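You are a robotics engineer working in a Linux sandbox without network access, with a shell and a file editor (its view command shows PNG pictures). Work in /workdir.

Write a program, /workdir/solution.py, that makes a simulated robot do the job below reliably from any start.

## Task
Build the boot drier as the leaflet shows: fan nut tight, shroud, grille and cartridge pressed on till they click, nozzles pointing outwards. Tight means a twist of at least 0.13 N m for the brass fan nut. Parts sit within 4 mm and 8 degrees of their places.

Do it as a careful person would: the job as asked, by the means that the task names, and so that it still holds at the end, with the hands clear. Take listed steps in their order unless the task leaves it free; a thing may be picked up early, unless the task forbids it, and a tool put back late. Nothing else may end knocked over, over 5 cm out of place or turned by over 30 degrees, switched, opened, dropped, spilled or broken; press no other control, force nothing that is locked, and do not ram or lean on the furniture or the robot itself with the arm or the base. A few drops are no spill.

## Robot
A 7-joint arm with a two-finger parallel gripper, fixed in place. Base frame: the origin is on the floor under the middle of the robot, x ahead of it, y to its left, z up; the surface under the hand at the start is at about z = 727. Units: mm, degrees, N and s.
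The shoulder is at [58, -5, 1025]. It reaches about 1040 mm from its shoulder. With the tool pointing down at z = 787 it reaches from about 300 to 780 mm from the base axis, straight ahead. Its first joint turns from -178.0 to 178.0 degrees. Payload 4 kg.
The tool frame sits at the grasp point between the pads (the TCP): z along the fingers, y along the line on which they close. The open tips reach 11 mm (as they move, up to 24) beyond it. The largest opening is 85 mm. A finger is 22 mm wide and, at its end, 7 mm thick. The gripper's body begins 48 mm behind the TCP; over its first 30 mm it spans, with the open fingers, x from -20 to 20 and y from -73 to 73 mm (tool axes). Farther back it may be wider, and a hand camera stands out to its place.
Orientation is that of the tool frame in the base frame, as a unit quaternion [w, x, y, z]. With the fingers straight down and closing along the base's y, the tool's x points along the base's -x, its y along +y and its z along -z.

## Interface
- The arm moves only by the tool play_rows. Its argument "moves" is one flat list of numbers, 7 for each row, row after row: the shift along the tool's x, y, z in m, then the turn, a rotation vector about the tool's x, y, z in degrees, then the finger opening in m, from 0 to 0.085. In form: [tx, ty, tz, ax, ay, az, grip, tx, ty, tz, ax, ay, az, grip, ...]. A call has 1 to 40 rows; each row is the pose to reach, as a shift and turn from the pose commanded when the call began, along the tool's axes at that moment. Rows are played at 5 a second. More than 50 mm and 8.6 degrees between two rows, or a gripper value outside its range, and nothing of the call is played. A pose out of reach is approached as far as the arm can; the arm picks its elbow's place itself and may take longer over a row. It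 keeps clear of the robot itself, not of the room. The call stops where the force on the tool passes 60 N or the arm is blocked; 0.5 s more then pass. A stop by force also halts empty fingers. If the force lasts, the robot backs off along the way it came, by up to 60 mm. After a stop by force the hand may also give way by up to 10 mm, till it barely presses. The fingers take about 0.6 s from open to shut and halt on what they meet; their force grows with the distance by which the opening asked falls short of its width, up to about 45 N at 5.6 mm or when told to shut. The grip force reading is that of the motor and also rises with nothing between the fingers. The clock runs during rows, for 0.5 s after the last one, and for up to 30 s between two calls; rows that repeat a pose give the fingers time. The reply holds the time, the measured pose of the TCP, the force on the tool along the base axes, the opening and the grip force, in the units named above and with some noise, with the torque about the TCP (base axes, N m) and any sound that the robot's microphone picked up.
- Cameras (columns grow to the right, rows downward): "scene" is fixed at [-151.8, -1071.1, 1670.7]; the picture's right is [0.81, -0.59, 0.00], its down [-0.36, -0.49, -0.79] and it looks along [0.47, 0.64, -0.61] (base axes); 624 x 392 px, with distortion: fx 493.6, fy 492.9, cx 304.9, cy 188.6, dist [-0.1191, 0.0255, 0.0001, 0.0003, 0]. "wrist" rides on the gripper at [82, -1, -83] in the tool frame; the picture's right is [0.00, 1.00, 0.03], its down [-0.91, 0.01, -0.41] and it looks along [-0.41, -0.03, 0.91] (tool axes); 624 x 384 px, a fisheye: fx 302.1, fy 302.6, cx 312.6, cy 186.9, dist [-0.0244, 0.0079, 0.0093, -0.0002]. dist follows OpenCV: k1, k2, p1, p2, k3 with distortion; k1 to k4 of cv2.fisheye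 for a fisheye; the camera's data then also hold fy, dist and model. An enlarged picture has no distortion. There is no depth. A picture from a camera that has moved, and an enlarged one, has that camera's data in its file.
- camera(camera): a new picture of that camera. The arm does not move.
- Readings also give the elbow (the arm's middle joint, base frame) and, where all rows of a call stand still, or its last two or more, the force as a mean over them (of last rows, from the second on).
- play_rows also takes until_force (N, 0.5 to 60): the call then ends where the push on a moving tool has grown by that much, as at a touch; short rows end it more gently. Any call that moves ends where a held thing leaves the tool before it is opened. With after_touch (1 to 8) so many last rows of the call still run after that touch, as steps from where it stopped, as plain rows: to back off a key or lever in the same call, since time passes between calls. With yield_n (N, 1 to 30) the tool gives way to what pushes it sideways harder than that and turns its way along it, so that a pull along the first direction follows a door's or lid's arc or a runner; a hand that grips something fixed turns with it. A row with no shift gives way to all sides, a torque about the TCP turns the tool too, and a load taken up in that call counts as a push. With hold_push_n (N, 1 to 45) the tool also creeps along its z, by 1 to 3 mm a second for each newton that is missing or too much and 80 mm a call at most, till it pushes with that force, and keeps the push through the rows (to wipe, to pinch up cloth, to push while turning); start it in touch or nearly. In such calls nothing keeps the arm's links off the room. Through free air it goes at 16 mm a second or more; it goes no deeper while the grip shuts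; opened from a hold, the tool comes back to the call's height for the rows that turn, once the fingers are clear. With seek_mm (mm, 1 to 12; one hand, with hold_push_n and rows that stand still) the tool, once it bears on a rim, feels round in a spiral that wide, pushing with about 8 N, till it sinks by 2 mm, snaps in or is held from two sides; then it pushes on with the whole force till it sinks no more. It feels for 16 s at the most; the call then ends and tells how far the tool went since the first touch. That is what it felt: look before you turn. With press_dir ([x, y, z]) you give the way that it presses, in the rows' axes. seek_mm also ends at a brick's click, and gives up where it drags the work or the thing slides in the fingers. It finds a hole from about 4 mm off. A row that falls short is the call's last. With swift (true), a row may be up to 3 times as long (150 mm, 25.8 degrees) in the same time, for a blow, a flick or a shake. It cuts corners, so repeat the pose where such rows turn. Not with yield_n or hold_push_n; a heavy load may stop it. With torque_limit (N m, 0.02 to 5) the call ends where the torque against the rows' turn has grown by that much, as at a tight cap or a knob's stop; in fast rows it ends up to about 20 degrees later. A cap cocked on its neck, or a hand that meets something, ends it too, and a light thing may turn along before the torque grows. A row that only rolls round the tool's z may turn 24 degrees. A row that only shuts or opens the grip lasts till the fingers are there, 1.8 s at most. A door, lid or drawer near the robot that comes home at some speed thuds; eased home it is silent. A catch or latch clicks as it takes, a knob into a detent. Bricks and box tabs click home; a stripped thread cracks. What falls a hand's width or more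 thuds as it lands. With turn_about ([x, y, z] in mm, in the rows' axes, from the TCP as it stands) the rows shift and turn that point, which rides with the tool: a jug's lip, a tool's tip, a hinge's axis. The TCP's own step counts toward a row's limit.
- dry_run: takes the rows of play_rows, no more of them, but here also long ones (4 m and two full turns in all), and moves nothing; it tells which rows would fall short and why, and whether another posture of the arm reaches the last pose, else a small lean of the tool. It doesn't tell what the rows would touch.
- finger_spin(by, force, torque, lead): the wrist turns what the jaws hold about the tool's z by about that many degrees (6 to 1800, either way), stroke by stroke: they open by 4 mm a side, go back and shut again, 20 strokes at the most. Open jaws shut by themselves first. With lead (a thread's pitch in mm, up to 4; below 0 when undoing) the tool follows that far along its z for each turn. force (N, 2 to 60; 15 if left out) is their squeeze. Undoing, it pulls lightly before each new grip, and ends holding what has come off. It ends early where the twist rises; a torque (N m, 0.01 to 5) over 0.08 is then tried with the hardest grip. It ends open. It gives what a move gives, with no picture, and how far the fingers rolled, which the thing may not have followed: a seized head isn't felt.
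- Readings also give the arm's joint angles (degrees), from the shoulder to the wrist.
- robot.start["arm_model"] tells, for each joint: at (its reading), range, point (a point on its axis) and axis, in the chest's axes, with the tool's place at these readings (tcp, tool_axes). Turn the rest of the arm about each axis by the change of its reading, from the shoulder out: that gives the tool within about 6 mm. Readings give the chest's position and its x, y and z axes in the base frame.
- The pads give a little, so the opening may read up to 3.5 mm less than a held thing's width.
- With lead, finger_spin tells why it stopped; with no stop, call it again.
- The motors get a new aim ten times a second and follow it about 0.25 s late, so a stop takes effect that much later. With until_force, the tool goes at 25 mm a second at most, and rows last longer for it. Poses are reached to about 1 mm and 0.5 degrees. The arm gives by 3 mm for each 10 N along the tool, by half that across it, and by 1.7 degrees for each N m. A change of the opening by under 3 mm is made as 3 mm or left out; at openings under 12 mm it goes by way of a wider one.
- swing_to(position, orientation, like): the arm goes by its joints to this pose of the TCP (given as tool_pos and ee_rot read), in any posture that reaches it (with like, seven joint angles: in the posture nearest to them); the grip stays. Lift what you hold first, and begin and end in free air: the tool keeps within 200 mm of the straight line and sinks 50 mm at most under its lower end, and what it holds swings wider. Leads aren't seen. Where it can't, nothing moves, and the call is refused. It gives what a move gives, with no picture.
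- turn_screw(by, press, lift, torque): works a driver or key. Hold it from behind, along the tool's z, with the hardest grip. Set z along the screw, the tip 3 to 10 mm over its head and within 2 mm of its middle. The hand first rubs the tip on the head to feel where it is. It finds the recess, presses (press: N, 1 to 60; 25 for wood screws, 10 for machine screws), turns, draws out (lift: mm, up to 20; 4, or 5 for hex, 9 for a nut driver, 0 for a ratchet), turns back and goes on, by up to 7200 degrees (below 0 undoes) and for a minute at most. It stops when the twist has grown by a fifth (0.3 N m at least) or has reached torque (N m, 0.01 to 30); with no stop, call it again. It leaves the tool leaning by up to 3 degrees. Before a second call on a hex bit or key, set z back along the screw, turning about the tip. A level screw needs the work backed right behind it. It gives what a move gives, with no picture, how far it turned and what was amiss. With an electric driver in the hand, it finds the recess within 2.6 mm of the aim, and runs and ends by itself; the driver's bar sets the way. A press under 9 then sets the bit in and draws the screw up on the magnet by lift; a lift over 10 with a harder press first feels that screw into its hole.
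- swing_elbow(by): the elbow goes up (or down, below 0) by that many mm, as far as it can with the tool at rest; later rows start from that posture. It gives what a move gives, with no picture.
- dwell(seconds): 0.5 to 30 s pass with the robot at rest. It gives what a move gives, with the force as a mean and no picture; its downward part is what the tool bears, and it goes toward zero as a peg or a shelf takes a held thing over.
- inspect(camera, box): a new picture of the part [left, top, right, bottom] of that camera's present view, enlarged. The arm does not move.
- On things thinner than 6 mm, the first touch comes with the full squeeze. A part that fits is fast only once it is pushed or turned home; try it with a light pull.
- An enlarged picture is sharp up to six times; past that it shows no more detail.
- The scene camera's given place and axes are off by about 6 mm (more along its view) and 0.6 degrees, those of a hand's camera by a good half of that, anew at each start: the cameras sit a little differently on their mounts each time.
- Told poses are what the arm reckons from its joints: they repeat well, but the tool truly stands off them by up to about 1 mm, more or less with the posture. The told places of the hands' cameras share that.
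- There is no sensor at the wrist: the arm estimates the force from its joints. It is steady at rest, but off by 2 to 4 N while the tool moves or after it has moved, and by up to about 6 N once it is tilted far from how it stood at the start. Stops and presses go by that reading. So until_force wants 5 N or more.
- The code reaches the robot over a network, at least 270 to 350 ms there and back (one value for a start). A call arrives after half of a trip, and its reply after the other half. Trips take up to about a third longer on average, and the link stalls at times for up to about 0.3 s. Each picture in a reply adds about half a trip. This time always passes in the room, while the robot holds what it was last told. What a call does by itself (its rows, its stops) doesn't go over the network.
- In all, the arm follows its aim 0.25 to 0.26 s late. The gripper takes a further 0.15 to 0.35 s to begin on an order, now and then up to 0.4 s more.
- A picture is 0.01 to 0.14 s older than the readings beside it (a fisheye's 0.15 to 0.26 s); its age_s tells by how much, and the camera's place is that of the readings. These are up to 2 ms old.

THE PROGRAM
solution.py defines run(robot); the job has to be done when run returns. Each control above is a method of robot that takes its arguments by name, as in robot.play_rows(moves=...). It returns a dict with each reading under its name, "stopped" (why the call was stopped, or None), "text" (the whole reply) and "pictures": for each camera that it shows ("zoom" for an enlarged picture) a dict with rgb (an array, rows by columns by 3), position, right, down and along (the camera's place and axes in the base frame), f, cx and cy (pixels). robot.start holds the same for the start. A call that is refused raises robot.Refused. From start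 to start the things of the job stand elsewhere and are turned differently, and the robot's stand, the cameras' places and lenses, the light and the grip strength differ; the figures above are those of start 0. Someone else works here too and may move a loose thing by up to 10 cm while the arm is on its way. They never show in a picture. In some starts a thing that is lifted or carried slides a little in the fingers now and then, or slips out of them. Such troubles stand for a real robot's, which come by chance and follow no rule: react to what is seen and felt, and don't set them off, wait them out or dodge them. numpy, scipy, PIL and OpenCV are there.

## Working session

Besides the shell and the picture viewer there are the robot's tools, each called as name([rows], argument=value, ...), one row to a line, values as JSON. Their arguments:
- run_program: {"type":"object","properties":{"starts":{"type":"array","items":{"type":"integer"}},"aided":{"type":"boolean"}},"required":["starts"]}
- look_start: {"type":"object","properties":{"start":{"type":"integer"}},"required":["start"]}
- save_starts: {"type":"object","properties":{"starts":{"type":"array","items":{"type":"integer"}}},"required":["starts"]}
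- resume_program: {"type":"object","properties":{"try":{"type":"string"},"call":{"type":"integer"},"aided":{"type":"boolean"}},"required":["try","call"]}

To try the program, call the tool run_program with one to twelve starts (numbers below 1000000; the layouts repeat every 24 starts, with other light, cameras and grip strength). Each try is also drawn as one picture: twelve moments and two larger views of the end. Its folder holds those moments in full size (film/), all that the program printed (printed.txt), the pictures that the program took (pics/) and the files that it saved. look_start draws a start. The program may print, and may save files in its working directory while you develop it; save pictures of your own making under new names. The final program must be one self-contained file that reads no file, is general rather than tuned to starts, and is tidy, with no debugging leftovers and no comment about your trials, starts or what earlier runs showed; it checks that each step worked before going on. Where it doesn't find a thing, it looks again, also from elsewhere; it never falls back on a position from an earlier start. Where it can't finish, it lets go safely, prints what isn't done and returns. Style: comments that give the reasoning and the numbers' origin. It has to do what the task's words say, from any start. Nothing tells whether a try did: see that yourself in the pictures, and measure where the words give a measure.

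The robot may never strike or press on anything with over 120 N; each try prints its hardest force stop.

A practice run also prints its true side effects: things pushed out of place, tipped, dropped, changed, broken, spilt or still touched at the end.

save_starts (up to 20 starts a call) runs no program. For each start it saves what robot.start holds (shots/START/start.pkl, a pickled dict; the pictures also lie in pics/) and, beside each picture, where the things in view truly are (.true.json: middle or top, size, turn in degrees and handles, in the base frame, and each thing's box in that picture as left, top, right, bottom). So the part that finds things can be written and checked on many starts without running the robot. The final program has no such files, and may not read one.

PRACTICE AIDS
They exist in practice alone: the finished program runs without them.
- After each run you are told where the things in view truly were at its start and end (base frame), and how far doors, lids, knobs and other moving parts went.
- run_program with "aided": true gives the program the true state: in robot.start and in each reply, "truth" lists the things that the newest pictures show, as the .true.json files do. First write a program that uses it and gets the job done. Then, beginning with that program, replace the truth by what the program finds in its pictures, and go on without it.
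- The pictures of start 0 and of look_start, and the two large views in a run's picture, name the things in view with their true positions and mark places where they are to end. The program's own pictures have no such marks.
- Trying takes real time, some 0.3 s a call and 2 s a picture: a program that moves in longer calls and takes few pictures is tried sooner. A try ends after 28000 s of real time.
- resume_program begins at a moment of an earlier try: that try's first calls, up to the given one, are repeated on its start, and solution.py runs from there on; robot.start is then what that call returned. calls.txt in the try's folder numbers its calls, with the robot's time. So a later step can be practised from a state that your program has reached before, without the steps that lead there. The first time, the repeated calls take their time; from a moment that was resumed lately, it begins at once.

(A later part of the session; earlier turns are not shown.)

run_program(starts=[0], aided=true)

```text
start 0: the program ran to its end; ended at 4 s after 7 calls; force stops 0; side effects: none; picture: runs/004_start0/film.png
truly, at the start (base frame, mm): boot drier base middle [602.0, -201.0, 787.0], turned -95.0 degrees; grey drip dish middle [500.0, 166.0, 747.0], turned -141.0 degrees; long white duct middle [759.0, 21.0, 785.0], turned 178.0 degrees; short yellow duct middle [550.0, 351.0, 743.0], turned 87.0 degrees; orange nozzle middle [649.0, -565.0, 756.0], turned -159.0 degrees; grey drip dish middle [516.0, 15.0, 747.0], turned -136.0 degrees; long white duct middle [671.0, 111.0, 797.0], turned 87.0 degrees; short yellow duct middle [609.0, 236.0, 775.0], turned -38.0 degrees; orange nozzle middle [519.0, -508.0, 756.0], turned -138.0 degrees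; grey drip dish middle [373.0, 225.0, 746.0], turned -131.0 degrees; long white duct middle [598.0, 45.0, 797.0], turned 87.0 degrees; orange nozzle middle [491.0, -465.0, 789.0], turned -93.0 degrees; grey drip dish middle [378.0, 80.0, 747.0], turned 64.0 degrees; long white duct middle [601.0, 115.0, 797.0], turned 87.0 degrees; orange nozzle middle [343.0, -449.0, 756.0], turned 125.0 degrees; black fan rotor middle [409.0, -133.0, 752.0], turned -113.0 degrees
truly, at the end (base frame, mm): boot drier base middle [602.0, -201.0, 787.0], turned -95.0 degrees; grey drip dish middle [500.0, 166.0, 747.0], turned -141.0 degrees; long white duct middle [759.0, 21.0, 785.0], turned 178.0 degrees; short yellow duct middle [550.0, 351.0, 743.0], turned 87.0 degrees; orange nozzle middle [649.0, -565.0, 756.0], turned -159.0 degrees; grey drip dish middle [516.0, 15.0, 747.0], turned -136.0 degrees; long white duct middle [671.0, 111.0, 797.0], turned 87.0 degrees; short yellow duct middle [609.0, 236.0, 775.0], turned -38.0 degrees; orange nozzle middle [519.0, -508.0, 756.0], turned -138.0 degrees; grey drip dish middle [373.0, 225.0, 746.0], turned -131.0 degrees; long white duct middle [598.0, 45.0, 797.0], turned 87.0 degrees; orange nozzle middle [491.0, -465.0, 789.0], turned -93.0 degrees; grey drip dish middle [378.0, 80.0, 747.0], turned 64.0 degrees; long white duct middle [601.0, 115.0, 797.0], turned 87.0 degrees; orange nozzle middle [343.0, -449.0, 756.0], turned 125.0 degrees; black fan rotor middle [409.0, -133.0, 752.0], turned -113.0 degrees
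'along': array([ 0.4669,  0.6421, -0.608 ]), 'f': 3180.7, 'cx': 505.5, 'cy': 87.8, 'age_s': 0.116, 'rgb': (388, 624, 3)}}
    {'name': 'boot drier base', 'centre': [602.0, -201.0, 787.0], 'size': [310.0, 170.0, 96.0], 'yaw': -95.0, 'tilt': 0, 'foot_top_z': [739.0, 835.0]}
    {'name': 'grey drip dish', 'centre': [500.0, 166.0, 747.0], 'size': [84.0, 58.0, 16.0], 'yaw': -141.0, 'tilt': 0, 'foot_top_z': [739.0, 755.0]}
    {'name': 'long white duct', 'centre': [759.0, 21.0, 785.0], 'size': [32.0, 32.0, 116.0], 'yaw': 178.0, 'tilt': 0, 'foot_top_z': [727.0, 843.0]}
    {'name': 'short yellow duct', 'centre': [550.0, 351.0, 743.0], 'size': [32.0, 32.0, 72.0], 'yaw': 87.0, 'tilt': 90, 'foot_top_z': [727.0, 759.0]}
    {'name': 'orange nozzle', 'centre': [649.0, -565.0, 756.0], 'size': [83.0, 34.0, 102.0], 'yaw': -159.0, 'tilt': 90, 'foot_top_z': [739.0, 773.0]}
    {'name': 'grey drip dish', 'centre': [516.0, 15.0, 747.0], 'size': [84.0, 58.0, 16.0], 'yaw': -136.0, 'tilt': 0, 'foot_top_z': [739.0, 755.0]}
    {'name': 'long white duct', 'centre': [671.0, 111.0, 797.0], 'size': [32.0, 32.0, 116.0], 'yaw': 87.0, 'tilt': 0, 'foot_top_z': [739.0, 855.0]}
    {'name': 'short yellow duct', 'centre': [609.0, 236.0, 775.0], 'size': [32.0, 32.0, 72.0], 'yaw': -38.0, 'tilt': 0, 'foot_top_z': [739.0, 811.0]}
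    {'name': 'orange nozzle', 'centre': [519.0, -508.0, 756.0], 'size': [83.0, 34.0, 102.0], 'yaw': -138.0, 'tilt': 90, 'foot_top_z': [739.0, 773.0]}
    {'name': 'grey drip dish', 'centre': [373.0, 225.0, 746.0], 'size': [84.0, 58.0, 16.0], 'yaw': -131.0, 'tilt': 14, 'foot_top_z': [726.0, 766.0]}
    {'name': 'long white duct', 'centre': [598.0, 45.0, 797.0], 'size': [32.0, 32.0, 116.0], 'yaw': 87.0, 'tilt': 0, 'foot_top_z': [739.0, 855.0]}
    {'name': 'orange nozzle', 'centre': [491.0, -465.0, 789.0], 'size': [83.0, 34.0, 102.0], 'yaw': -93.0, 'tilt': 3, 'foot_top_z': [736.0, 843.0]}
    {'name': 'grey drip dish', 'centre': [378.0, 80.0, 747.0], 'size': [84.0, 58.0, 16.0], 'yaw': 64.0, 'tilt': 0, 'foot_top_z': [739.0, 755.0]}
    {'name': 'long white duct', 'centre': [601.0, 115.0, 797.0], 'size': [32.0, 32.0, 116.0], 'yaw': 87.0, 'tilt': 0, 'foot_top_z': [739.0, 855.0]}
    {'name': 'orange nozzle', 'centre': [343.0, -449.0, 756.0], 'size': [83.0, 34.0, 102.0], 'yaw': 125.0, 'tilt': 90, 'foot_top_z': [739.0, 773.0]}
    {'name': 'black fan rotor', 'centre': [409.0, -133.0, 752.0], 'size': [48.0, 48.0, 26.0], 'yaw': -113.0, 'tilt': 0, 'foot_top_z': [739.0, 765.0]}
```

```bash
cd /workdir; ls runs/004_start0 runs/004_start0/*/; head -c 600 runs/004_start0/printed.txt; grep -v "'name'" runs/004_start0/printed.txt | sed -n 2,18p | cut -c1-400; cat runs/004_start0/calls.txt; cat > mont.py <<'EOF'
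import sys
from PIL import Image
out=sys.argv[1]; nc=int(sys.argv[2]); sc=float(sys.argv[3]); fs=sys.argv[4:]
ims=[Image.open(f).convert('RGB') for f in fs]
ims=[i.resize((int(i.width*sc),int(i.height*sc)),Image.LANCZOS) for i in ims]
w=max(i.width for i in ims); h=max(i.height for i in ims)
W=Image.new('RGB',(w*nc,h*((len(ims)+nc-1)//nc)))
for k,i in enumerate(ims): W.paste(i,(w*(k%nc),h*(k//nc)))
W.save(out)
EOF
python3 mont.py v/a.png 2 1.4 $(ls runs/004_start0/pics/*zoom*.png | head -4)
```

```text
runs/004_start0:
calls.txt
film
film.png
pics
printed.txt
solution.py

runs/004_start0/film/:
00_0s.png
01_0s.png
02_0s.png
03_0s.png
04_0s.png
05_0s.png
06_4s.png
07_4s.png
08_4s.png
09_4s.png
10_4s.png
11_4s.png

runs/004_start0/pics/:
000_scene.json
000_scene.png
000_wrist.json
000_wrist.png
001_zoom.json
001_zoom.png
002_zoom.json
002_zoom.png
003_zoom.json
003_zoom.png
004_zoom.json
004_zoom.png
005_zoom.json
005_zoom.png
006_zoom.json
006_zoom.png
007_zoom.json
007_zoom.png
2 /workdir/runs/004_start0 3.13.15 (main, Aug  5 2026, 12:25:43) [GCC 15.3.0] ['Refused', 'start']
[{'name': 'boot drier base', 'centre': [602.0, -201.0, 787.0], 'size': [310.0, 170.0, 96.0], 'yaw': -95.0, 'tilt': 0, 'foot_top_z': [739.0, 835.0]}, {'name': 'grey drip dish', 'centre': [500.0, 166.0, 747.0], 'size': [84.0, 58.0, 16.0], 'yaw': -141.0, 'tilt': 0, 'foot_top_z': [739.0, 755.0]}, {'name': 'long white duct', 'centre': [759.0, 21.0, 785.0], 'size': [32.0, 32.0, 116.0], 'yaw': 178.0, 'tilt': 0, 'foot_top_z': [727.0, 843.0]}, {'name': 'short yellow duct', 'centre': [550.0, 351.0, 743.0],0.5781469345092773 5.71 times; it has an f, cx and cy of its own
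{'zoom': {'position': array([ -151.8, -1071.1,  1670.7]), 'right': array([ 0.8088, -0.5881,  0.    ]), 'down': array([-0.3576, -0.4917, -0.7939]), 'along': array([ 0.4669,  0.6421, -0.608 ]), 'f': 2819.4, 'cx': -253.3, 'cy': 661.3, 'age_s': 0.099, 'rgb': (388, 624, 3)}}
0.4815673828125 5.67 times; it has an f, cx and cy of its own
{'zoom': {'position': array([ -151.8, -1071.1,  1670.7]), 'right': array([ 0.8088, -0.5881,  0.    ]), 'down': array([-0.3576, -0.4917, -0.7939]), 'along': array([ 0.4669,  0.6421, -0.608 ]), 'f': 2800.9, 'cx': -599.7, 'cy': 545.8, 'age_s': 0.121, 'rgb': (388, 624, 3)}}
0.49665307998657227 5.80 times; it has an f, cx and cy of its own
{'zoom': {'position': array([ -151.8, -1071.1,  1670.7]), 'right': array([ 0.8088, -0.5881,  0.    ]), 'down': array([-0.3576, -0.4917, -0.7939]), 'along': array([ 0.4669,  0.6421, -0.608 ]), 'f': 2864.8, 'cx': -260.3, 'cy': 345.0, 'age_s': 0.108, 'rgb': (388, 624, 3)}}
0.4812734127044678 5.36 times; it has an f, cx and cy of its own
{'zoom': {'position': array([ -151.8, -1071.1,  1670.7]), 'right': array([ 0.8088, -0.5881,  0.    ]), 'down': array([-0.3576, -0.4917, -0.7939]), 'along': array([ 0.4669,  0.6421, -0.608 ]), 'f': 2644.7, 'cx': -491.2, 'cy': 128.9, 'age_s': 0.104, 'rgb': (388, 624, 3)}}
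0.5566234588623047 4.06 times; it has an f, cx and cy of its own
{'zoom': {'position': array([ -151.8, -1071.1,  1670.7]), 'right': array([ 0.8088, -0.5881,  0.    ]), 'down': array([-0.3576, -0.4917, -0.7939]), 'along': array([ 0.4669,  0.6421, -0.608 ]), 'f': 2004.0, 'cx': 147.9, 'cy': 178.3, 'age_s': 0.093, 'rgb': (388, 624, 3)}}
0.5287802219390869 4.96 times; it has an f, cx and cy of its own
{'zoom': {'position': array([ -151.8, -1071.1,  1670.7]), 'right': array([ 0.8088, -0.5881,  0.    ]), 'down': array([-0.3576, -0.4917, -0.7939]), 'along': array([ 0.4669,  0.6421, -0.608 ]), 'f': 2450.4, 'cx': -270.5, 'cy': -306.5, 'age_s': 0.113, 'rgb': (388, 624, 3)}}
0.5249006748199463 6.44 times; it has an f, cx and cy of its own
{'zoom': {'position': array([ -151.8, -1071.1,  1670.7]), 'right': array([ 0.8088, -0.5881,  0.    ]), 'down': array([-0.3576, -0.4917, -0.7939]), 'along': array([ 0.4669,  0.6421, -0.608 ]), 'f': 3180.7, 'cx': 505.5, 'cy': 87.8, 'age_s': 0.116, 'rgb': (388, 624, 3)}}
1 0.2 s inspect
2 0.7 s inspect
3 1.2 s inspect
4 1.7 s inspect
5 2.2 s inspect
6 2.7 s inspect
7 3.2 s inspect
```

View /workdir/v/a.png

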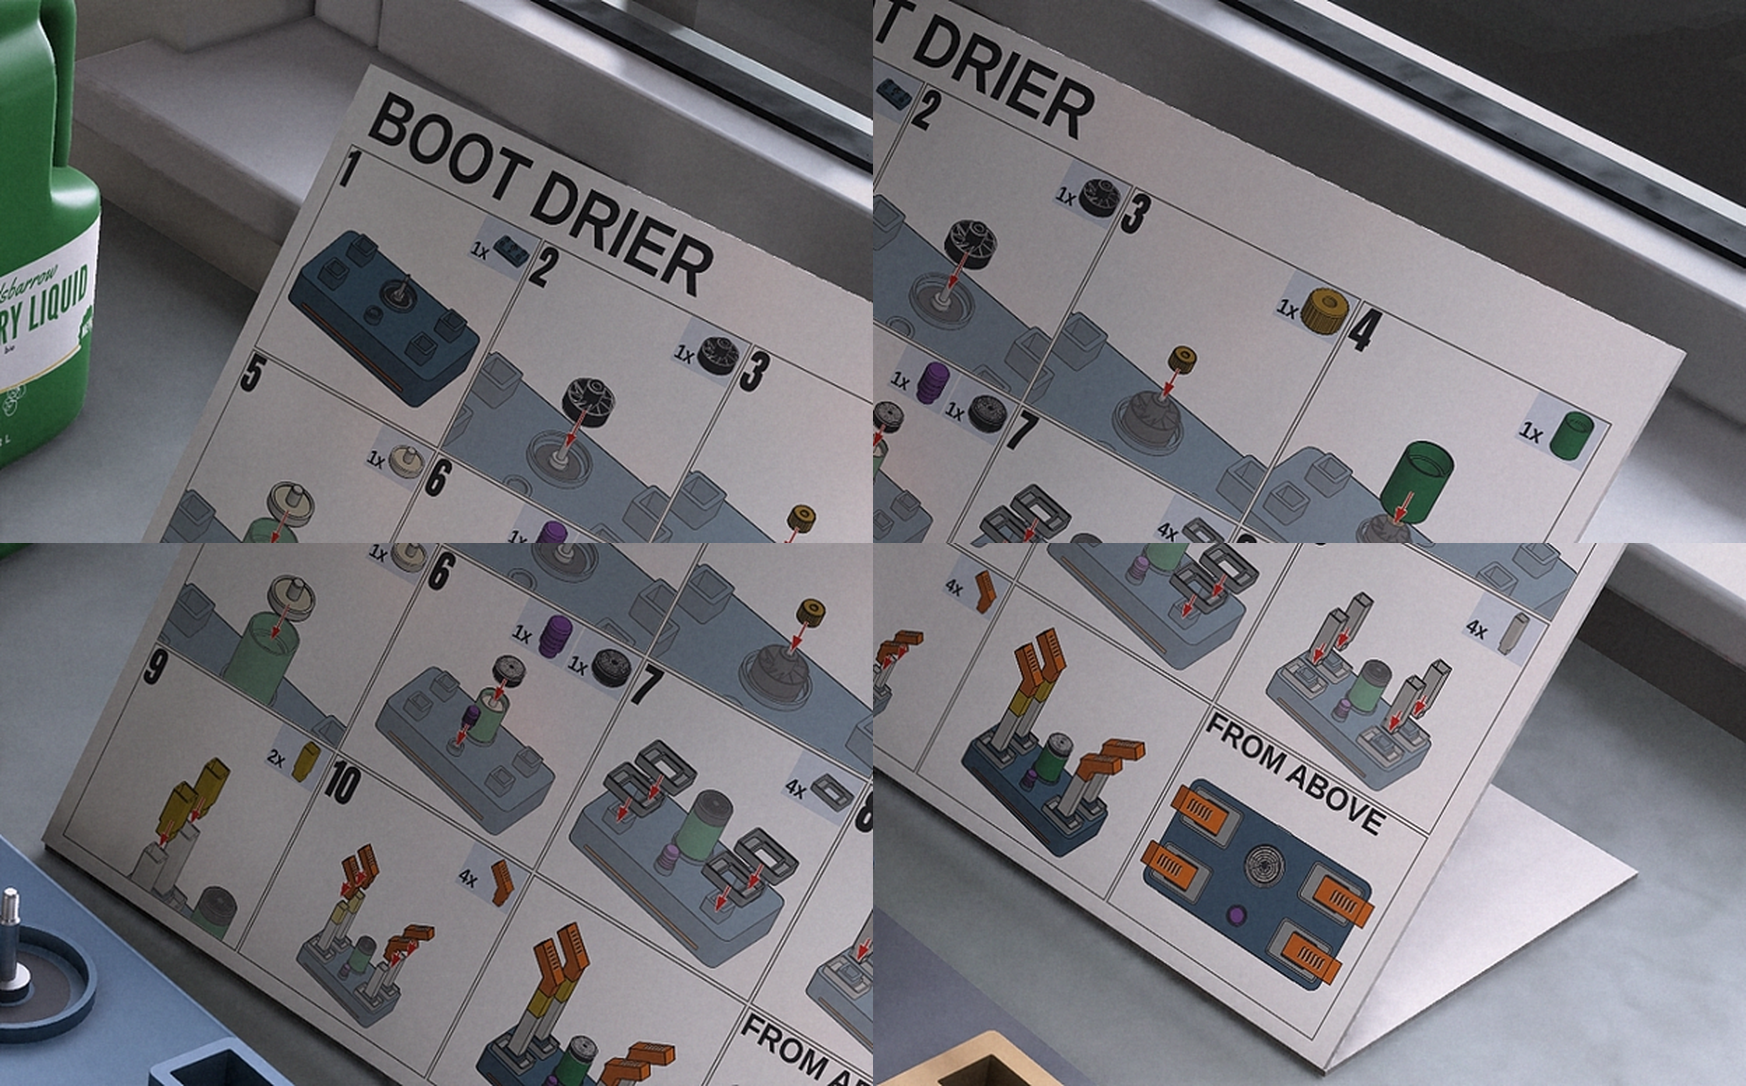

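```bash
cd /workdir; python3 mont.py v/a.png 2 1.4 $(ls runs/004_start0/pics/*zoom*.png | tail -3); pip list 2>/dev/null | head -40; which gcc cc g++ clang
```

```text
which: no gcc in (/usr/local/sbin:/usr/local/bin:/usr/sbin:/usr/bin:/sbin:/bin)
which: no cc in (/usr/local/sbin:/usr/local/bin:/usr/sbin:/usr/bin:/sbin:/bin)
which: no g++ in (/usr/local/sbin:/usr/local/bin:/usr/sbin:/usr/bin:/sbin:/bin)
which: no clang in (/usr/local/sbin:/usr/local/bin:/usr/sbin:/usr/bin:/sbin:/bin)
```

View /workdir/v/a.png

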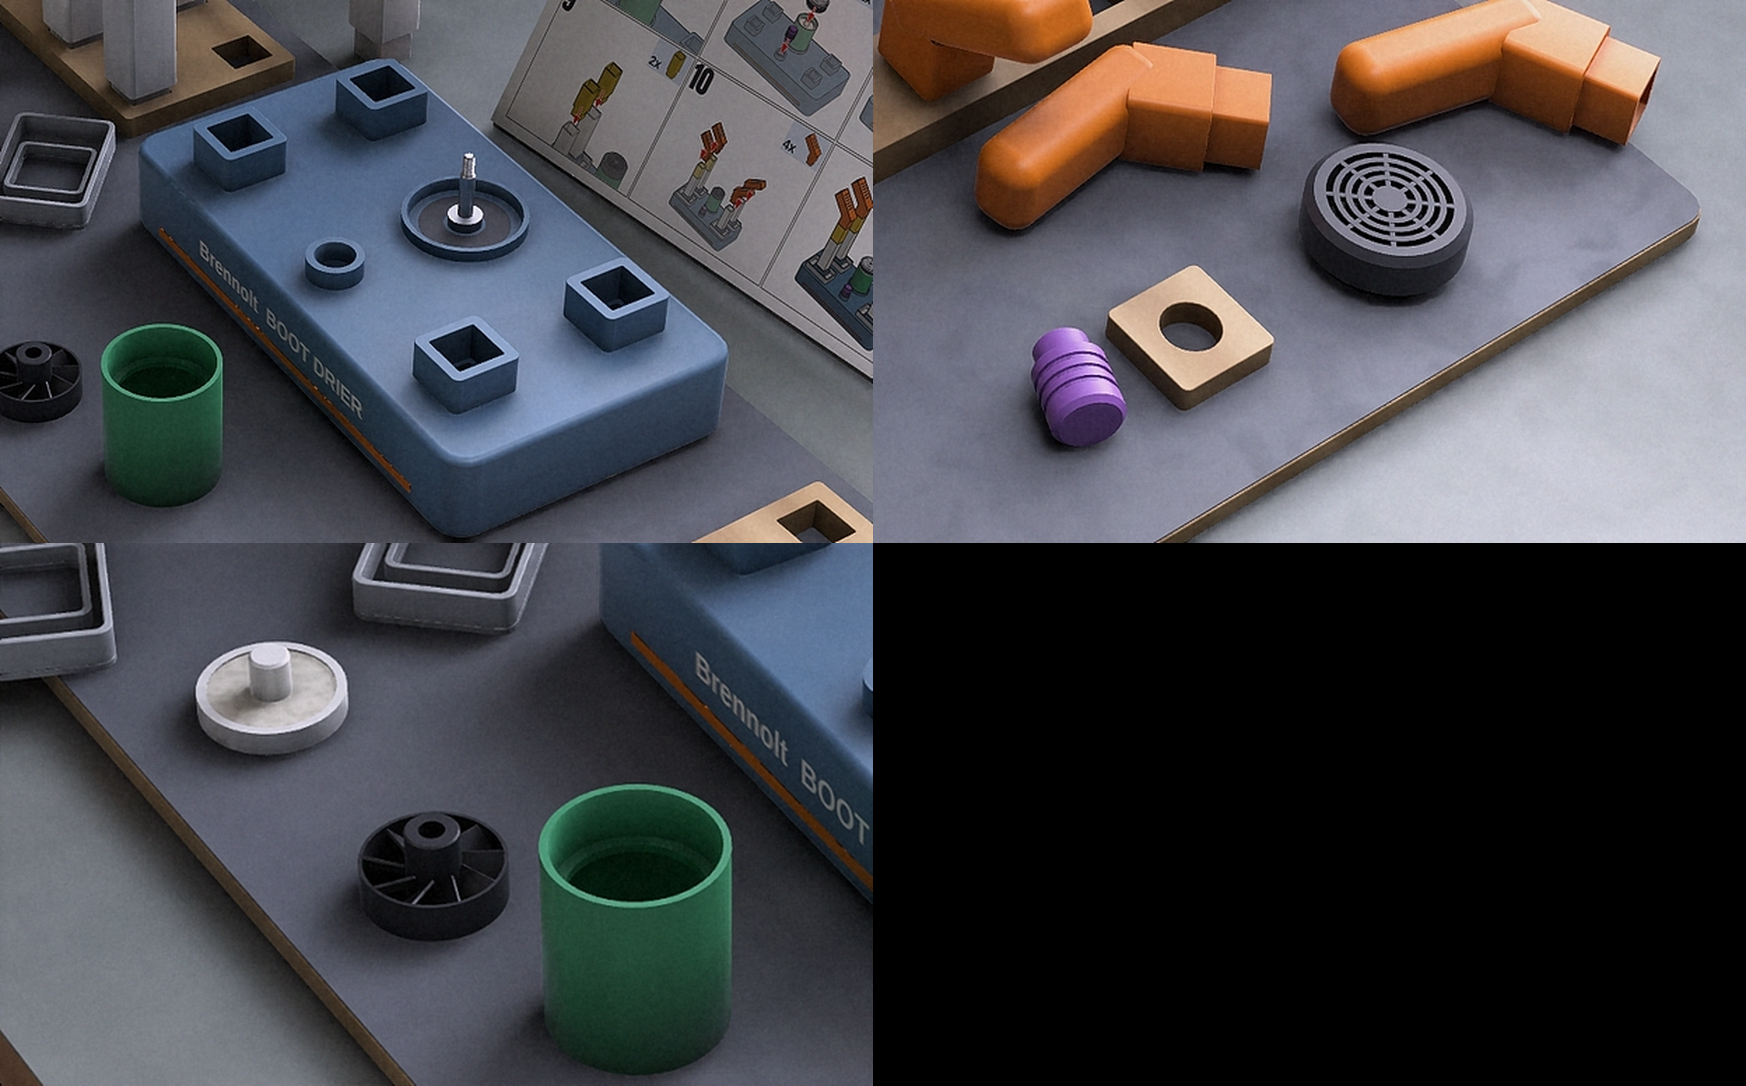

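```bash
cd /workdir; mkdir -p dev; python3 -c "
import pkgutil; print([m.name for m in pkgutil.iter_modules() if 'site-packages' in str(m.module_finder)])"
python3 - <<'EOF'
import pickle, numpy as np
from scipy.spatial.transform import Rotation as Rot
np.set_printoptions(precision=2,suppress=True,linewidth=150)
P=[];A=[];T=[];X=[]
for s in range(24):
    st=pickle.load(open(f'/workdir/shots/{s}/start.pkl','rb')); m=st['arm_model']
    p=np.array(m['point']+[m['tcp']]); a=np.array(m['axis']); ta=np.array(m['tool_axes'])
    for i in range(6,-1,-1):
        R=Rot.from_rotvec(a[i]/np.linalg.norm(a[i])*np.radians(-m['at'][i])).as_matrix()
        p[i+1:]=(p[i+1:]-p[i])@R.T+p[i]; a[i+1:]=a[i+1:]@R.T; ta=ta@R.T
    P.append(p);A.append(a);T.append(ta)
    w=st['pictures']['wrist']; R=Rot.from_quat(st['ee_rot'],scalar_first=True).as_matrix()
    print(s,R.T@(w['position']-st['tool_pos']),R.T@w['along'],R.T@w['right'],w['model'],st['pictures']['scene']['position'],st['pictures']['scene']['f'])
print(np.mean(P,0),np.std(P,0).max(),np.mean(A,0),np.mean(T,0))
EOF
```

```text
['OpenGL', 'PIL', 'absl', 'etils', 'fsspec', 'glfw', 'importlib_resources', 'mujoco', 'numpy', 'scipy', 'typing_extensions', 'zipp']
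0 [ 81.2   0.6 -82.9] [-0.41 -0.03  0.91] [0.   1.   0.03] fisheye [ -151.8 -1071.1  1670.7] 493.6
1 [ 75.23  -1.3  -83.55] [-0.47  0.04  0.88] [ 0.02  1.   -0.04] fisheye [ -92.   815.6 1779.9] 479.1
2 [ 85.09   5.57 -85.2 ] [-0.42 -0.04  0.91] [-0.01  1.    0.03] fisheye [ 305.4 -712.  1597. ] 334.5
3 [ 75.77   1.85 -85.85] [-0.46  0.02  0.89] [-0.08  1.   -0.06] fisheye [ 269.5  687.6 1495.5] 386.2
4 [ 83.2  -4.4 -85. ] [-0.41 -0.01  0.91] [0.01 1.   0.02] fisheye [ 403.8  725.1 1470. ] 413.6
5 [ 78.6   -1.64 -82.3 ] [-0.36 -0.02  0.93] [-0.04  1.    0.01] fisheye [ 121.2 -673.8 1452.7] 348.3
6 [ 76.31  -3.49 -81.  ] [-0.46  0.01  0.89] [0.05 1.   0.01] fisheye [ -74.5 -732.8 1419. ] 407.2
7 [ 78.38  -3.81 -85.24] [-0.48  0.01  0.88] [-0.06  1.   -0.04] fisheye [-110.4 -922.6 1671.3] 479.1
8 [ 76.1   -1.66 -81.9 ] [-0.36  0.    0.93] [0.08 1.   0.03] fisheye [  78.2 -930.3 1747.3] 483.9
9 [ 83.    3.5 -85. ] [-0.47  0.03  0.88] [ 0.07  1.   -0.  ] fisheye [ 274.6 1031.4 1655.5] 488.7
10 [ 84.73   0.63 -85.37] [-0.44  0.04  0.9 ] [-0.02  1.   -0.05] fisheye [  76.1  798.1 1939.3] 453.5
11 [ 79.5  -5.4 -79.2] [-0.48 -0.02  0.88] [-0.02  1.    0.01] fisheye [ 195.9 -741.5 1521.1] 347.5
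12 [ 77.41  -2.75 -80.9 ] [-0.42 -0.03  0.91] [-0.01  1.    0.03] fisheye [ 418.9  590.6 1631.6] 425.0
13 [ 79.03  -4.56 -80.86] [-0.41 -0.04  0.91] [-0.09  1.    0.  ] fisheye [  50.8  444.  1567.1] 357.2
14 [ 81.27  -2.66 -85.84] [-0.49  0.06  0.87] [ 0.11  0.99 -0.01] fisheye [ 307.6 -686.8 1698.5] 309.7
15 [ 82.2  -2.  -83.5] [-0.42 -0.04  0.91] [-0.05  1.    0.02] fisheye [ 578.1 -646.6 1689. ] 292.3
16 [ 84.21   6.5  -82.59] [-0.37 -0.06  0.93] [0.04 1.   0.08] fisheye [   1.1  360.6 1611.1] 377.2
17 [ 76.6  -4.3 -85.4] [-0.44  0.02  0.9 ] [0.08 1.   0.02] fisheye [ -360.5 -1041.6  2077.6] 493.6
18 [ 77.9  -4.6 -79.3] [-0.36 -0.05  0.93] [0.02 1.   0.06] fisheye [ 318.6  506.8 1719.6] 362.3
19 [ 81.2   0.7 -85.6] [-0.46 -0.    0.89] [-0.05  1.   -0.02] fisheye [  27.   382.2 1699.4] 357.4
20 [ 81.8    1.16 -84.9 ] [-0.35 -0.02  0.94] [0.04 1.   0.04] fisheye [ -30.  -726.2 1404.4] 389.0
21 [ 82.3    1.86 -79.1 ] [-0.42 -0.02  0.91] [0.04 1.   0.04] fisheye [  83.3  850.1 1478.2] 442.0
22 [ 83.64   3.3  -85.56] [-0.37 -0.03  0.93] [0.   1.   0.04] fisheye [ 238.6  841.1 1387.6] 406.2
23 [ 81.48  -4.74 -85.44] [-0.41  0.03  0.91] [ 0.07  1.   -0.  ] fisheye [ 144.3  554.3 1485. ] 411.6
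[[  60.      0.   -128.4 ]
 [  59.99   -5.38   -0.  ]
 [  59.99  -11.75  210.38]
 [  59.99   -5.37  420.76]
 [  60.      1.01  629.19]
 [  59.99    1.18  735.13]
 [  59.99    1.34  902.59]
 [  59.99    1.33 1044.63]] 0.10432757314025196 [[ 0.  0.  1.]
 [ 0.  1.  0.]
 [ 0. -0. -1.]
 [ 0.  1. -0.]
 [ 0.  0. -1.]
 [-0.  1.  0.]
 [-0. -0. -1.]] [[-1. -0.  0.]
 [ 0. -1.  0.]
 [ 0.  0.  1.]]
```

```bash
cd /workdir; cat > dev/x.py <<'EOF'
import numpy as np, time, pickle, cv2
from scipy.spatial.transform import Rotation as Rot
np.set_printoptions(precision=2,suppress=True,linewidth=150)
def rot(v): return Rot.from_rotvec(np.radians(v)).as_matrix()
def pose(R,p):
    T=np.eye(4);T[:3,:3]=R;T[:3,3]=p;return T
def down(p,yaw,tilt=0):
    # tool x towards yaw; tilt>0: fingers lean towards +x (camera goes up)
    return pose(rot([0,0,yaw])@np.diag([1.,-1,-1])@rot([0,tilt,0]),p)
class X:
    def __init__(s,robot):
        s.r=robot; s.take(robot.start); s.cmd=s.T.copy(); s.log=[]
        w=robot.start['pictures']['wrist']; s.w=w
        s.cam=np.linalg.inv(s.T)@pose(np.c_[w['right'],w['down'],w['along']],w['position'])
    def take(s,r):
        s.last=r
        if 'tool_pos' in r:
            s.T=pose(Rot.from_quat(r['ee_rot'],scalar_first=True).as_matrix(),r['tool_pos']); s.q=r['joint angles']
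        return r
    def go(s,T,grip=85,step=45,**kw):
        D=np.linalg.inv(s.cmd)@T; rv=np.degrees(Rot.from_matrix(D[:3,:3]).as_rotvec())
        n=int(max(1,np.ceil(np.linalg.norm(D[:3,3])/step),np.ceil(np.linalg.norm(rv)/8)))
        rows=[]
        for i in range(1,n+1): rows+=list(D[:3,3]*i/n/1000)+list(rv*i/n)+[grip/1000]
        t=time.time(); r=s.take(s.r.play_rows(moves=[float(v) for v in rows],**kw)); s.cmd=T
        E=np.linalg.inv(T)@s.T
        print('go',n,'rows %.2fs'%(time.time()-t),r['clock'],r['stopped'],E[:3,3],np.degrees(Rot.from_matrix(E[:3,:3]).as_rotvec()),s.q,r['wrist_force'],list(r['pictures']))
        return r
    def swing(s,T,like=None):
        t=time.time()
        kw={} if like is None else dict(like=like)
        r=s.take(s.r.swing_to(position=list(map(float,T[:3,3])),orientation=list(map(float,Rot.from_matrix(T[:3,:3]).as_quat(scalar_first=True))),**kw)); s.cmd=T
        E=np.linalg.inv(T)@s.T
        print('swing %.2fs'%(time.time()-t),r['clock'],r['stopped'],E[:3,3],np.degrees(Rot.from_matrix(E[:3,:3]).as_rotvec()),s.q,r['wrist_force'])
        return r
    def zoom(s,p,half,tag=''):
        C=s.T@s.cam; c=np.linalg.inv(C)@np.r_[p,1]; w=s.w
        K=np.array([[w['f'],0,w['cx']],[0,w['fy'],w['cy']],[0,0,1]])
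        u=cv2.fisheye.projectPoints(c[None,None,:3],np.zeros(3),np.zeros(3),K,np.array(w['dist']))[0].ravel()
        h=w['f']*half/np.linalg.norm(c[:3])
        box=[int(max(0,u[0]-h*1.62)),int(max(0,u[1]-h)),int(min(624,u[0]+h*1.62)),int(min(384,u[1]+h))]
        t=time.time(); r=s.r.inspect(camera='wrist',box=box)
        z=r['pictures']['zoom']
        print('zoom %.2fs'%(time.time()-t),box,r['text'],z['f'],z['cx'],z['cy'],z['rgb'].shape,C[:3,:3].T@z['along'])
        s.log.append((tag,s.T.copy(),s.cmd.copy(),z)); return z
    def pic(s,tag=''):
        t=time.time(); r=s.r.camera(camera='wrist'); print('pic %.2fs'%(time.time()-t),r.keys())
        s.log.append((tag,s.T.copy(),s.cmd.copy(),r['pictures']['wrist']))
    def look(s,p,dist,yaw,elev):
        # camera looks at p from azimuth yaw, elev degrees off vertical
        T=down([0,0,0],yaw,25-elev); C=T@s.cam
        T[:3,3]=np.array(p)-C[:3,2]*dist-C[:3,3]+C[:3,1]*dist*0.15
        return T
    def save(s): pickle.dump(s.log,open('log.pkl','wb'))
EOF
cat > solution.py <<'EOF'
import sys; sys.path.insert(0,'/workdir/dev')
from x import *
def run(robot):
    x=X(robot)
    r=x.swing(down([480,-100,1050],0),like=[0,20,0,80,0,80,0]); print(r['text'])
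    x.pic('over')
    B=[602,-201,800]
    for yaw,el,d in ((0,0,330),(60,20,300),(130,30,300),(-60,20,300),(-130,30,300),(-170,45,320)):
        if yaw==-60: x.go(down([480,-100,1050],20))
        r=x.go(x.look(B,d,yaw,el)); x.zoom(B,130,'base'); x.zoom([630,-203,805],45,'ring'); x.zoom([570,-100,805],40,'sock')
    print(r['text'])
    x.pic('over')
    for tag,p,h in (('rotor',[409,-133,752],40),('shroud',[440,-230,770],60),('filter',[410,-40,750],50),('nut',[470,-160,745],40),('dish',[516,15,747],60)):
        for yaw,el in ((-100,35),(0,0),(90,35)):
            x.go(x.look(p,300,yaw,el)); x.zoom(p,h,tag)
    for tag,p,h in (('yellow',[550,351,743],50),('white',[759,21,785],70)):
        for yaw,el in ((170,35),(130,20),(30,-20)):
            x.go(x.look(p,300,yaw,el)); x.zoom(p,h,tag)
    x.go(down([480,-100,1050],0))
    for tag,p,h in (('nozzle',[519,-508,756],65),('cart',[455,-600,752],45),('grille',[575,-600,750],55),('nozzleup',[491,-465,789],70)):
        for yaw,el in ((-170,35),(-45,-10),(90,35)):
            x.go(x.look(p,280,yaw,el)); x.zoom(p,h,tag)
    x.save()
EOF
```

```text
(no output)
```

run_program(starts=[0])

```text
start 0: the program crashed; ended at 79 s after 64 calls; force stops 0; side effects: none; picture: runs/005_start0/film.png
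truly, at the start (base frame, mm): boot drier base middle [602.0, -201.0, 787.0], turned -95.0 degrees; grey drip dish middle [500.0, 166.0, 747.0], turned -141.0 degrees; long white duct middle [759.0, 21.0, 785.0], turned 178.0 degrees; short yellow duct middle [550.0, 351.0, 743.0], turned 87.0 degrees; orange nozzle middle [649.0, -565.0, 756.0], turned -159.0 degrees; grey drip dish middle [516.0, 15.0, 747.0], turned -136.0 degrees; long white duct middle [671.0, 111.0, 797.0], turned 87.0 degrees; short yellow duct middle [609.0, 236.0, 775.0], turned -38.0 degrees; orange nozzle middle [519.0, -508.0, 756.0], turned -138.0 degrees; grey drip dish middle [373.0, 225.0, 746.0], turned -131.0 degrees; long white duct middle [598.0, 45.0, 797.0], turned 87.0 degrees; orange nozzle middle [491.0, -465.0, 789.0], turned -93.0 degrees; grey drip dish middle [378.0, 80.0, 747.0], turned 64.0 degrees; long white duct middle [601.0, 115.0, 797.0], turned 87.0 degrees; orange nozzle middle [343.0, -449.0, 756.0], turned 125.0 degrees; black fan rotor middle [409.0, -133.0, 752.0], turned -113.0 degrees
truly, at the end (base frame, mm): boot drier base middle [602.0, -201.0, 787.0], turned -95.0 degrees; grey drip dish middle [500.0, 166.0, 747.0], turned -141.0 degrees; long white duct middle [759.0, 21.0, 785.0], turned 178.0 degrees; short yellow duct middle [550.0, 351.0, 743.0], turned 87.0 degrees; orange nozzle middle [649.0, -565.0, 756.0], turned -159.0 degrees; grey drip dish middle [516.0, 15.0, 747.0], turned -136.0 degrees; long white duct middle [671.0, 111.0, 797.0], turned 87.0 degrees; short yellow duct middle [609.0, 236.0, 775.0], turned -38.0 degrees; orange nozzle middle [519.0, -508.0, 756.0], turned -138.0 degrees; grey drip dish middle [373.0, 225.0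, 746.0], turned -131.0 degrees; long white duct middle [598.0, 45.0, 797.0], turned 87.0 degrees; orange nozzle middle [491.0, -465.0, 789.0], turned -93.0 degrees; grey drip dish middle [378.0, 80.0, 747.0], turned 64.0 degrees; long white duct middle [601.0, 115.0, 797.0], turned 87.0 degrees; orange nozzle middle [343.0, -449.0, 756.0], turned 125.0 degrees; black fan rotor middle [409.0, -133.0, 752.0], turned -113.0 degrees
2  -2.48] [ -20.87   -1.39 -123.07] [-70.4, 83.1, -130.0, 102.4, 74.1, 117.0, 175.5] [-1.4, -1.0, 0.6] []
zoom 0.85s [277, 125, 394, 197] 5.15 times; it has an f, cx and cy of its own 1555.3 186.8 450.8 (624, 624, 3) [-0. -0.  1.]
go 22 rows 0.55s 66.7 None [193.45  48.91 -50.48] [ 9.43  0.64 43.87] [-70.5, 83.1, -130.2, 103.0, 74.2, 116.8, 175.7] [-1.4, -1.0, 0.9] []
zoom 0.75s [346, 209, 480, 292] 3.79 times; it has an f, cx and cy of its own 1143.9 -127.4 34.6 (624, 624, 3) [-0.  0.  1.]
go 14 rows 0.52s 68.2 None [  2.66 214.68 -31.99] [-18.23 -11.79 144.28] [-70.4, 83.1, -130.1, 103.3, 74.1, 116.7, 175.4] [-1.6, -1.2, 0.5] []
zoom 0.75s [345, 209, 480, 292] 3.76 times; it has an f, cx and cy of its own 1136.5 -122.6 36.4 (624, 624, 3) [-0.  0.  1.]
go 12 rows 0.51s 69.8 None [-258.84 -106.22   30.49] [ -20.87   -1.98 -123.98] [-70.1, 83.6, -130.8, 103.4, 74.2, 117.5, 175.5] [-1.7, -0.4, 0.3] []
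zoom 0.74s [343, 210, 478, 293] 3.78 times; it has an f, cx and cy of its own 1143.0 -116.1 31.0 (624, 624, 3) [-0.  0.  1.]
go 11 rows 0.51s 71.3 None [  -7.14 -580.06  -17.85] [ -6.28  -0.74 -45.33] [-70.1, 83.6, -130.8, 103.6, 74.1, 117.4, 175.3] [-1.5, -0.4, 0.4] []
zoom 0.90s [459, 296, 528, 339] 4.78 times; it has an f, cx and cy of its own 1444.4 -807.4 -492.9 (624, 624, 3) [-0.  0.  1.]
go 6 rows 0.94s 73.9 None [-338.5  -413.8   -49.01] [  5.06  -1.75 -45.44] [-62.0, 62.7, -98.9, 87.3, 61.9, 103.2, 145.8] [-1.7, -2.5, 0.6] []
zoom 0.76s [593, 168, 624, 216] 6.07 times; it has an f, cx and cy of its own 1832.9 -2492.9 260.7 (624, 624, 3) [0. 0. 1.]
go 14 rows 1.62s 78.0 None [-199.61  524.88 -232.02] [ 31.04  -0.64 -33.85] [-85.1, 76.2, -82.0, 60.2, 30.8, 97.0, 99.5] [-1.4, 0.3, 0.1] []
Traceback (most recent call last):
  File "solution.py", line 18, in run
    x.go(x.look(p,300,yaw,el)); x.zoom(p,h,tag)
                                ~~~~~~^^^^^^^^^
  File "/workdir/dev/x.py", line 42, in zoom
    t=time.time(); r=s.r.inspect(camera='wrist',box=box)
                     ~~~~~~~~~~~^^^^^^^^^^^^^^^^^^^^^^^^
Refused: -45 is not a number from 0 to 384
```

```bash
cd /workdir; head -50 runs/005_start0/printed.txt | sed 's/times; it has an f, cx and cy of its own//' | cut -c1-220
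```

```text
swing 3.08s 7.7 None [-0.5 -0.3  0.1] [ 0.23  0.11 -0.34] [-11.8, 17.1, 2.6, 85.3, -1.0, 77.6, 14.8] [-2.2, -0.3, 1.7]
clock: 7.7
tool_pos: [479.5, -99.7, 1049.9]
ee_rot: [-0.002, 1.0, 0.003, 0.001]
wrist_force: [-2.2, -0.3, 1.7]
ft_torque: [0.27, -0.18, 0.06]
opening: 85.3
finger_force: 0.0
joint angles: [-11.8, 17.1, 2.6, 85.3, -1.0, 77.6, 14.8]
elbow: [180.0, -30.9, 1427.0]
chest position: [-0.2, -0.1, 1024.7]
chest axes: [[1.0, 0.0, 0.0], [0.0, 1.0, 0.0], [0.0, 0.0, 1.0]]
pic 1.18s dict_keys(['stopped', 'text', 'taken', 'pictures'])
go 4 rows 0.75s 9.8 None [ 0.09  0.33 -0.48] [ 0.05 -0.18 -0.22] [-31.1, 13.5, 2.9, 101.4, -20.0, 45.9, 45.6] [-1.5, 0.0, 1.0] []
zoom 0.90s [121, 23, 502, 258] 1.22  368.9 314.3 394.1 (624, 624, 3) [-0. -0.  1.]
zoom 0.76s [248, 74, 380, 156] 4.41  1331.5 305.0 646.4 (624, 624, 3) [ 0. -0.  1.]
zoom 0.78s [164, 133, 278, 204] 4.80  1448.9 790.8 410.2 (624, 624, 3) [ 0. -0.  1.]
go 8 rows 1.10s 13.8 None [ 0.33 -0.47 -0.29] [-0.03 -0.12 -0.06] [-27.1, 39.7, -5.1, 56.5, -1.6, 83.4, 83.4] [-3.4, -0.1, 0.3] []
zoom 1.00s [103, 12, 522, 271] 1.04  314.8 312.0 386.8 (624, 624, 3) [-0. -0.  1.]
zoom 0.83s [264, 84, 412, 176] 3.92  1183.7 200.2 552.2 (624, 624, 3) [-0. -0.  1.]
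zoom 0.84s [169, 33, 297, 112] 3.93  1187.7 686.4 829.4 (624, 624, 3) [-0. -0.  1.]
go 9 rows 1.27s 18.0 None [ 0.38 -0.35  0.1 ] [-0.13  0.12 -0.15] [-27.4, 35.1, -19.1, 66.8, 14.2, 76.0, 139.1] [-2.2, -0.4, 0.8] []
zoom 0.90s [102, 13, 522, 272] 1.04  314.3 313.2 385.3 (624, 624, 3) [-0.  0.  1.]
zoom 0.79s [260, 118, 404, 207] 4.14  1251.5 224.6 418.9 (624, 624, 3) [-0.  0.  1.]
zoom 0.90s [287, 2, 427, 88] 3.65  1103.2 108.2 915.6 (624, 624, 3) [-0.  0.  1.]
go 14 rows 1.52s 23.1 None [-0.34 -0.23  0.5 ] [0.   0.   0.08] [-12.4, 17.2, 1.5, 85.3, -0.5, 77.6, 33.9] [-0.6, -0.3, -0.1] []
go 11 rows 1.26s 26.2 None [0.16 0.03 0.29] [-0.05  0.19 -0.04] [-7.6, 33.8, 19.7, 68.2, -8.0, 75.5, -34.6] [-2.3, 1.4, 0.3] []
zoom 0.99s [102, 13, 522, 272] 1.04  314.3 313.2 385.3 (624, 624, 3) [-0. -0.  1.]
zoom 0.84s [214, 82, 362, 173] 3.91  1181.6 420.1 562.1 (624, 624, 3) [-0. -0.  1.]
zoom 0.76s [232, 200, 349, 272] 5.08  1534.8 432.5 50.2 (624, 624, 3) [-0. -0.  1.]
go 9 rows 1.19s 30.4 None [0.3  0.11 0.21] [-0.34  0.03  0.02] [-9.0, 37.8, 32.2, 64.0, -24.3, 83.3, -91.6] [-1.0, -0.9, 0.6] []
zoom 0.81s [101, 12, 521, 271] 1.04  313.6 315.4 387.0 (624, 624, 3) [-0.  0.  1.]
zoom 0.78s [216, 114, 360, 203] 4.12  1244.8 422.5 436.4 (624, 624, 3) [-0.  0.  1.]
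zoom 0.83s [334, 158, 451, 230] 4.82  1454.9 -103.5 274.1 (624, 624, 3) [-0.  0.  1.]
go 6 rows 0.89s 34.0 None [-0.07 -0.43  0.45] [-0.18 -0.13  0.13] [-3.8, 20.3, 40.1, 96.1, -33.7, 59.1, -114.0] [-2.8, 0.9, -1.3] []
zoom 0.92s [115, 19, 509, 263] 1.16  349.2 313.1 391.3 (624, 624, 3) [-0. -0.  1.]
zoom 0.74s [240, 123, 371, 204] 4.60  1391.1 346.6 424.3 (624, 624, 3) [-0. -0.  1.]
zoom 0.78s [351, 98, 471, 172] 4.34  1310.2 -167.6 565.8 (624, 624, 3) [-0. -0.  1.]
clock: 34.0
tool_pos: [517.0, -207.8, 1011.4]
ee_rot: [0.174, -0.085, 0.981, 0.017]
wrist_force: [-2.8, 0.9, -1.3]
ft_torque: [-0.07, -0.42, -0.22]
opening: 85.3
finger_force: 0.0
joint angles: [-3.8, 20.3, 40.1, 96.1, -33.7, 59.1, -114.0]
elbow: [209.0, -16.8, 1418.0]
joints allow a turn about the tool's z of: [80.0, -360.0]
chest position: [-0.2, -0.1, 1024.7]
chest axes: [[1.0, 0.0, 0.0], [0.0, 1.0, 0.0], [0.0, 0.0, 1.0]]
```

```bash
cd /workdir; cat >> dev/x.py <<'EOF'
SH=np.array([60,0,1024.8]); UA,FA,HA=420.8,314.4,309.5
def Rz(a): return rot([0,0,a])
def Ry(a): return rot([0,a,0])
def ik(T):
    W=T[:3,3]-HA*T[:3,2]-SH; d=np.linalg.norm(W)
    q1=np.arctan2(W[1],W[0]); q4=np.arccos(np.clip((d*d-UA*UA-FA*FA)/(2*UA*FA),-1,1))
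    q2=np.arctan2(np.hypot(W[0],W[1]),W[2])-np.arctan2(FA*np.sin(q4),UA+FA*np.cos(q4))
    q1,q2,q4=np.degrees([q1,q2,q4])
    M=(Rz(q1)@Ry(q2+q4)).T@T[:3,:3]@Rz(180)
    return np.array([q1,q2,0,q4,-np.degrees(np.arctan2(M[1,2],M[0,2])),np.degrees(np.arccos(M[2,2])),-np.degrees(np.arctan2(M[2,1],-M[2,0]))])
def fk(q):
    A=Rz(q[0])@Ry(q[1]); B=A@Rz(-q[2])@Ry(q[3]); C=B@Rz(-q[4])@Ry(q[5])@Rz(180-q[6])
    return pose(C,SH+UA*A[:,2]+FA*B[:,2]+HA*C[:,2])
def ok(q): return q[3]>12 and q[3]<140 and 15<q[5]<112 and abs(q[4])<150 and abs(q[6])<168
def path(s,Ts,grip=85,**kw):
    rows=[]; I=np.linalg.inv(s.cmd)
    for T in Ts:
        D=I@T; rows+=list(D[:3,3]/1000)+list(np.degrees(Rot.from_matrix(D[:3,:3]).as_rotvec()))+[grip/1000]
    t=time.time(); r=s.take(s.r.play_rows(moves=[float(v) for v in rows],**kw)); s.cmd=Ts[-1]
    E=np.linalg.inv(s.cmd)@s.T
    print('path',len(Ts),'rows %.2fs'%(time.time()-t),r['clock'],r['stopped'],E[:3,3],np.degrees(Rot.from_matrix(E[:3,:3]).as_rotvec()),s.q,r['wrist_force'],r['opening'],r['finger_force'])
    return r
def travel(s,T,grip=85):
    a=ik(s.cmd); a[6]+=360*np.round((s.q[6]-a[6])/360); b=ik(T)
    if not ok(b): print('not ok',b); return False
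    for n in range(1,41):
        Ts=[fk(a+(b-a)*i/n) for i in range(n+1)]
        if all(np.linalg.norm(A[:3,3]-B[:3,3])<48 and np.degrees(Rot.from_matrix(A[:3,:3].T@B[:3,:3]).magnitude())<8.4 for A,B in zip(Ts,Ts[1:])): break
    print('plan',b); path(s,Ts[1:],grip); return True
X.path=path; X.travel=travel
def zoom(s,p,half,tag=''):
    C=s.T@s.cam; c=np.linalg.inv(C)@np.r_[p,1]; w=s.w
    K=np.array([[w['f'],0,w['cx']],[0,w['fy'],w['cy']],[0,0,1]])
    u=cv2.fisheye.projectPoints(c[None,None,:3],np.zeros(3),np.zeros(3),K,np.array(w['dist']))[0].ravel()
    h=w['f']*half/np.linalg.norm(c[:3])
    box=[int(max(0,u[0]-h)),int(max(0,u[1]-h)),int(min(624,u[0]+h)),int(min(384,u[1]+h))]
    r=s.r.inspect(camera='wrist',box=box)
    z=r['pictures']['zoom']
    print('zoom',tag,box,z['f'],z['cx'],z['cy'],z['rgb'].shape)
    s.log.append((tag,s.T.copy(),s.cmd.copy(),z)); return z
X.zoom=zoom
EOF
python3 - <<'EOF'
import sys; sys.path.insert(0,'/workdir/dev')
from x import *
import json
def bp(f,u,z):
    c=json.load(open(f)); d=np.array(c['right'])*(u[0]-c['cx'])/c['f']+np.array(c['down'])*(u[1]-c['cy'])/c['f']+np.array(c['along']); p=np.array(c['position']); return p+d*(z-p[2])/d[2]
f='/workdir/runs/004_start0/pics/00%d_zoom.json'
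print(bp(f%7,(270/1.4,(695-543)/1.4),748),bp(f%7,(432/1.4,(828-543)/1.4),765),bp(f%7,(636/1.4,(1020-543)/1.4),739))
print(bp(f%6,((1078-873)/1.4,385/1.4),752),bp(f%6,((1385-873)/1.4,197/1.4),765))
EOF
```

```text
[427.63 -22.74 748.  ] [ 422.44 -131.67  765.  ] [ 438.83 -220.83  739.  ]
[ 447.66 -580.43  752.  ] [ 583.97 -590.31  765.  ]
```

```bash
cd /workdir; cat > solution.py <<'EOF'
import sys; sys.path.insert(0,'/workdir/dev')
from x import *
def run(robot):
  x=X(robot)
  try:
    r=x.swing(down([480,-100,1050],0),like=[0,20,0,80,0,80,0])
    x.pic('over')
    B=[602,-201,800]
    for yaw,el,d in ((0,15,330),(60,20,300),(130,30,300),(-60,20,300),(-130,30,300),(-170,45,320)):
        if x.travel(x.look(B,d,yaw,el)): x.zoom(B,170,'base'); x.zoom([615,-203,805],65,'ring'); x.zoom([570,-100,805],40,'sock')
    for tag,p,h in (('rotor',[409,-133,752],40),('shroud',[425,-222,775],60),('filter',[414,-24,750],42),('nut',[462,-160,745],32),('dish',[516,15,747],60)):
        for yaw,el in ((-100,40),(0,30),(90,40),(140,5)):
            if x.travel(x.look(p,310,yaw,el)): x.zoom(p,h,tag)
    for tag,p,h in (('yellow',[550,351,743],50),('white',[759,21,785],70)):
        for yaw,el in ((160,45),(90,35),(-90,30),(-150,45)):
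            if x.travel(x.look(p,330,yaw,el)): x.zoom(p,h,tag)
    x.travel(down([480,-100,1050],0))
    for tag,p,h in (('nozzle',[519,-508,756],70),('cart',[435,-581,752],35),('grille',[571,-591,750],48),('nozzleup',[491,-465,789],70)):
        for yaw,el in ((-170,45),(-190,10),(-90,35),(0,45),(90,25)):
            if x.travel(x.look(p,300,yaw,el)): x.zoom(p,h,tag)
  finally: x.save()
EOF
```

```text
(no output)
```

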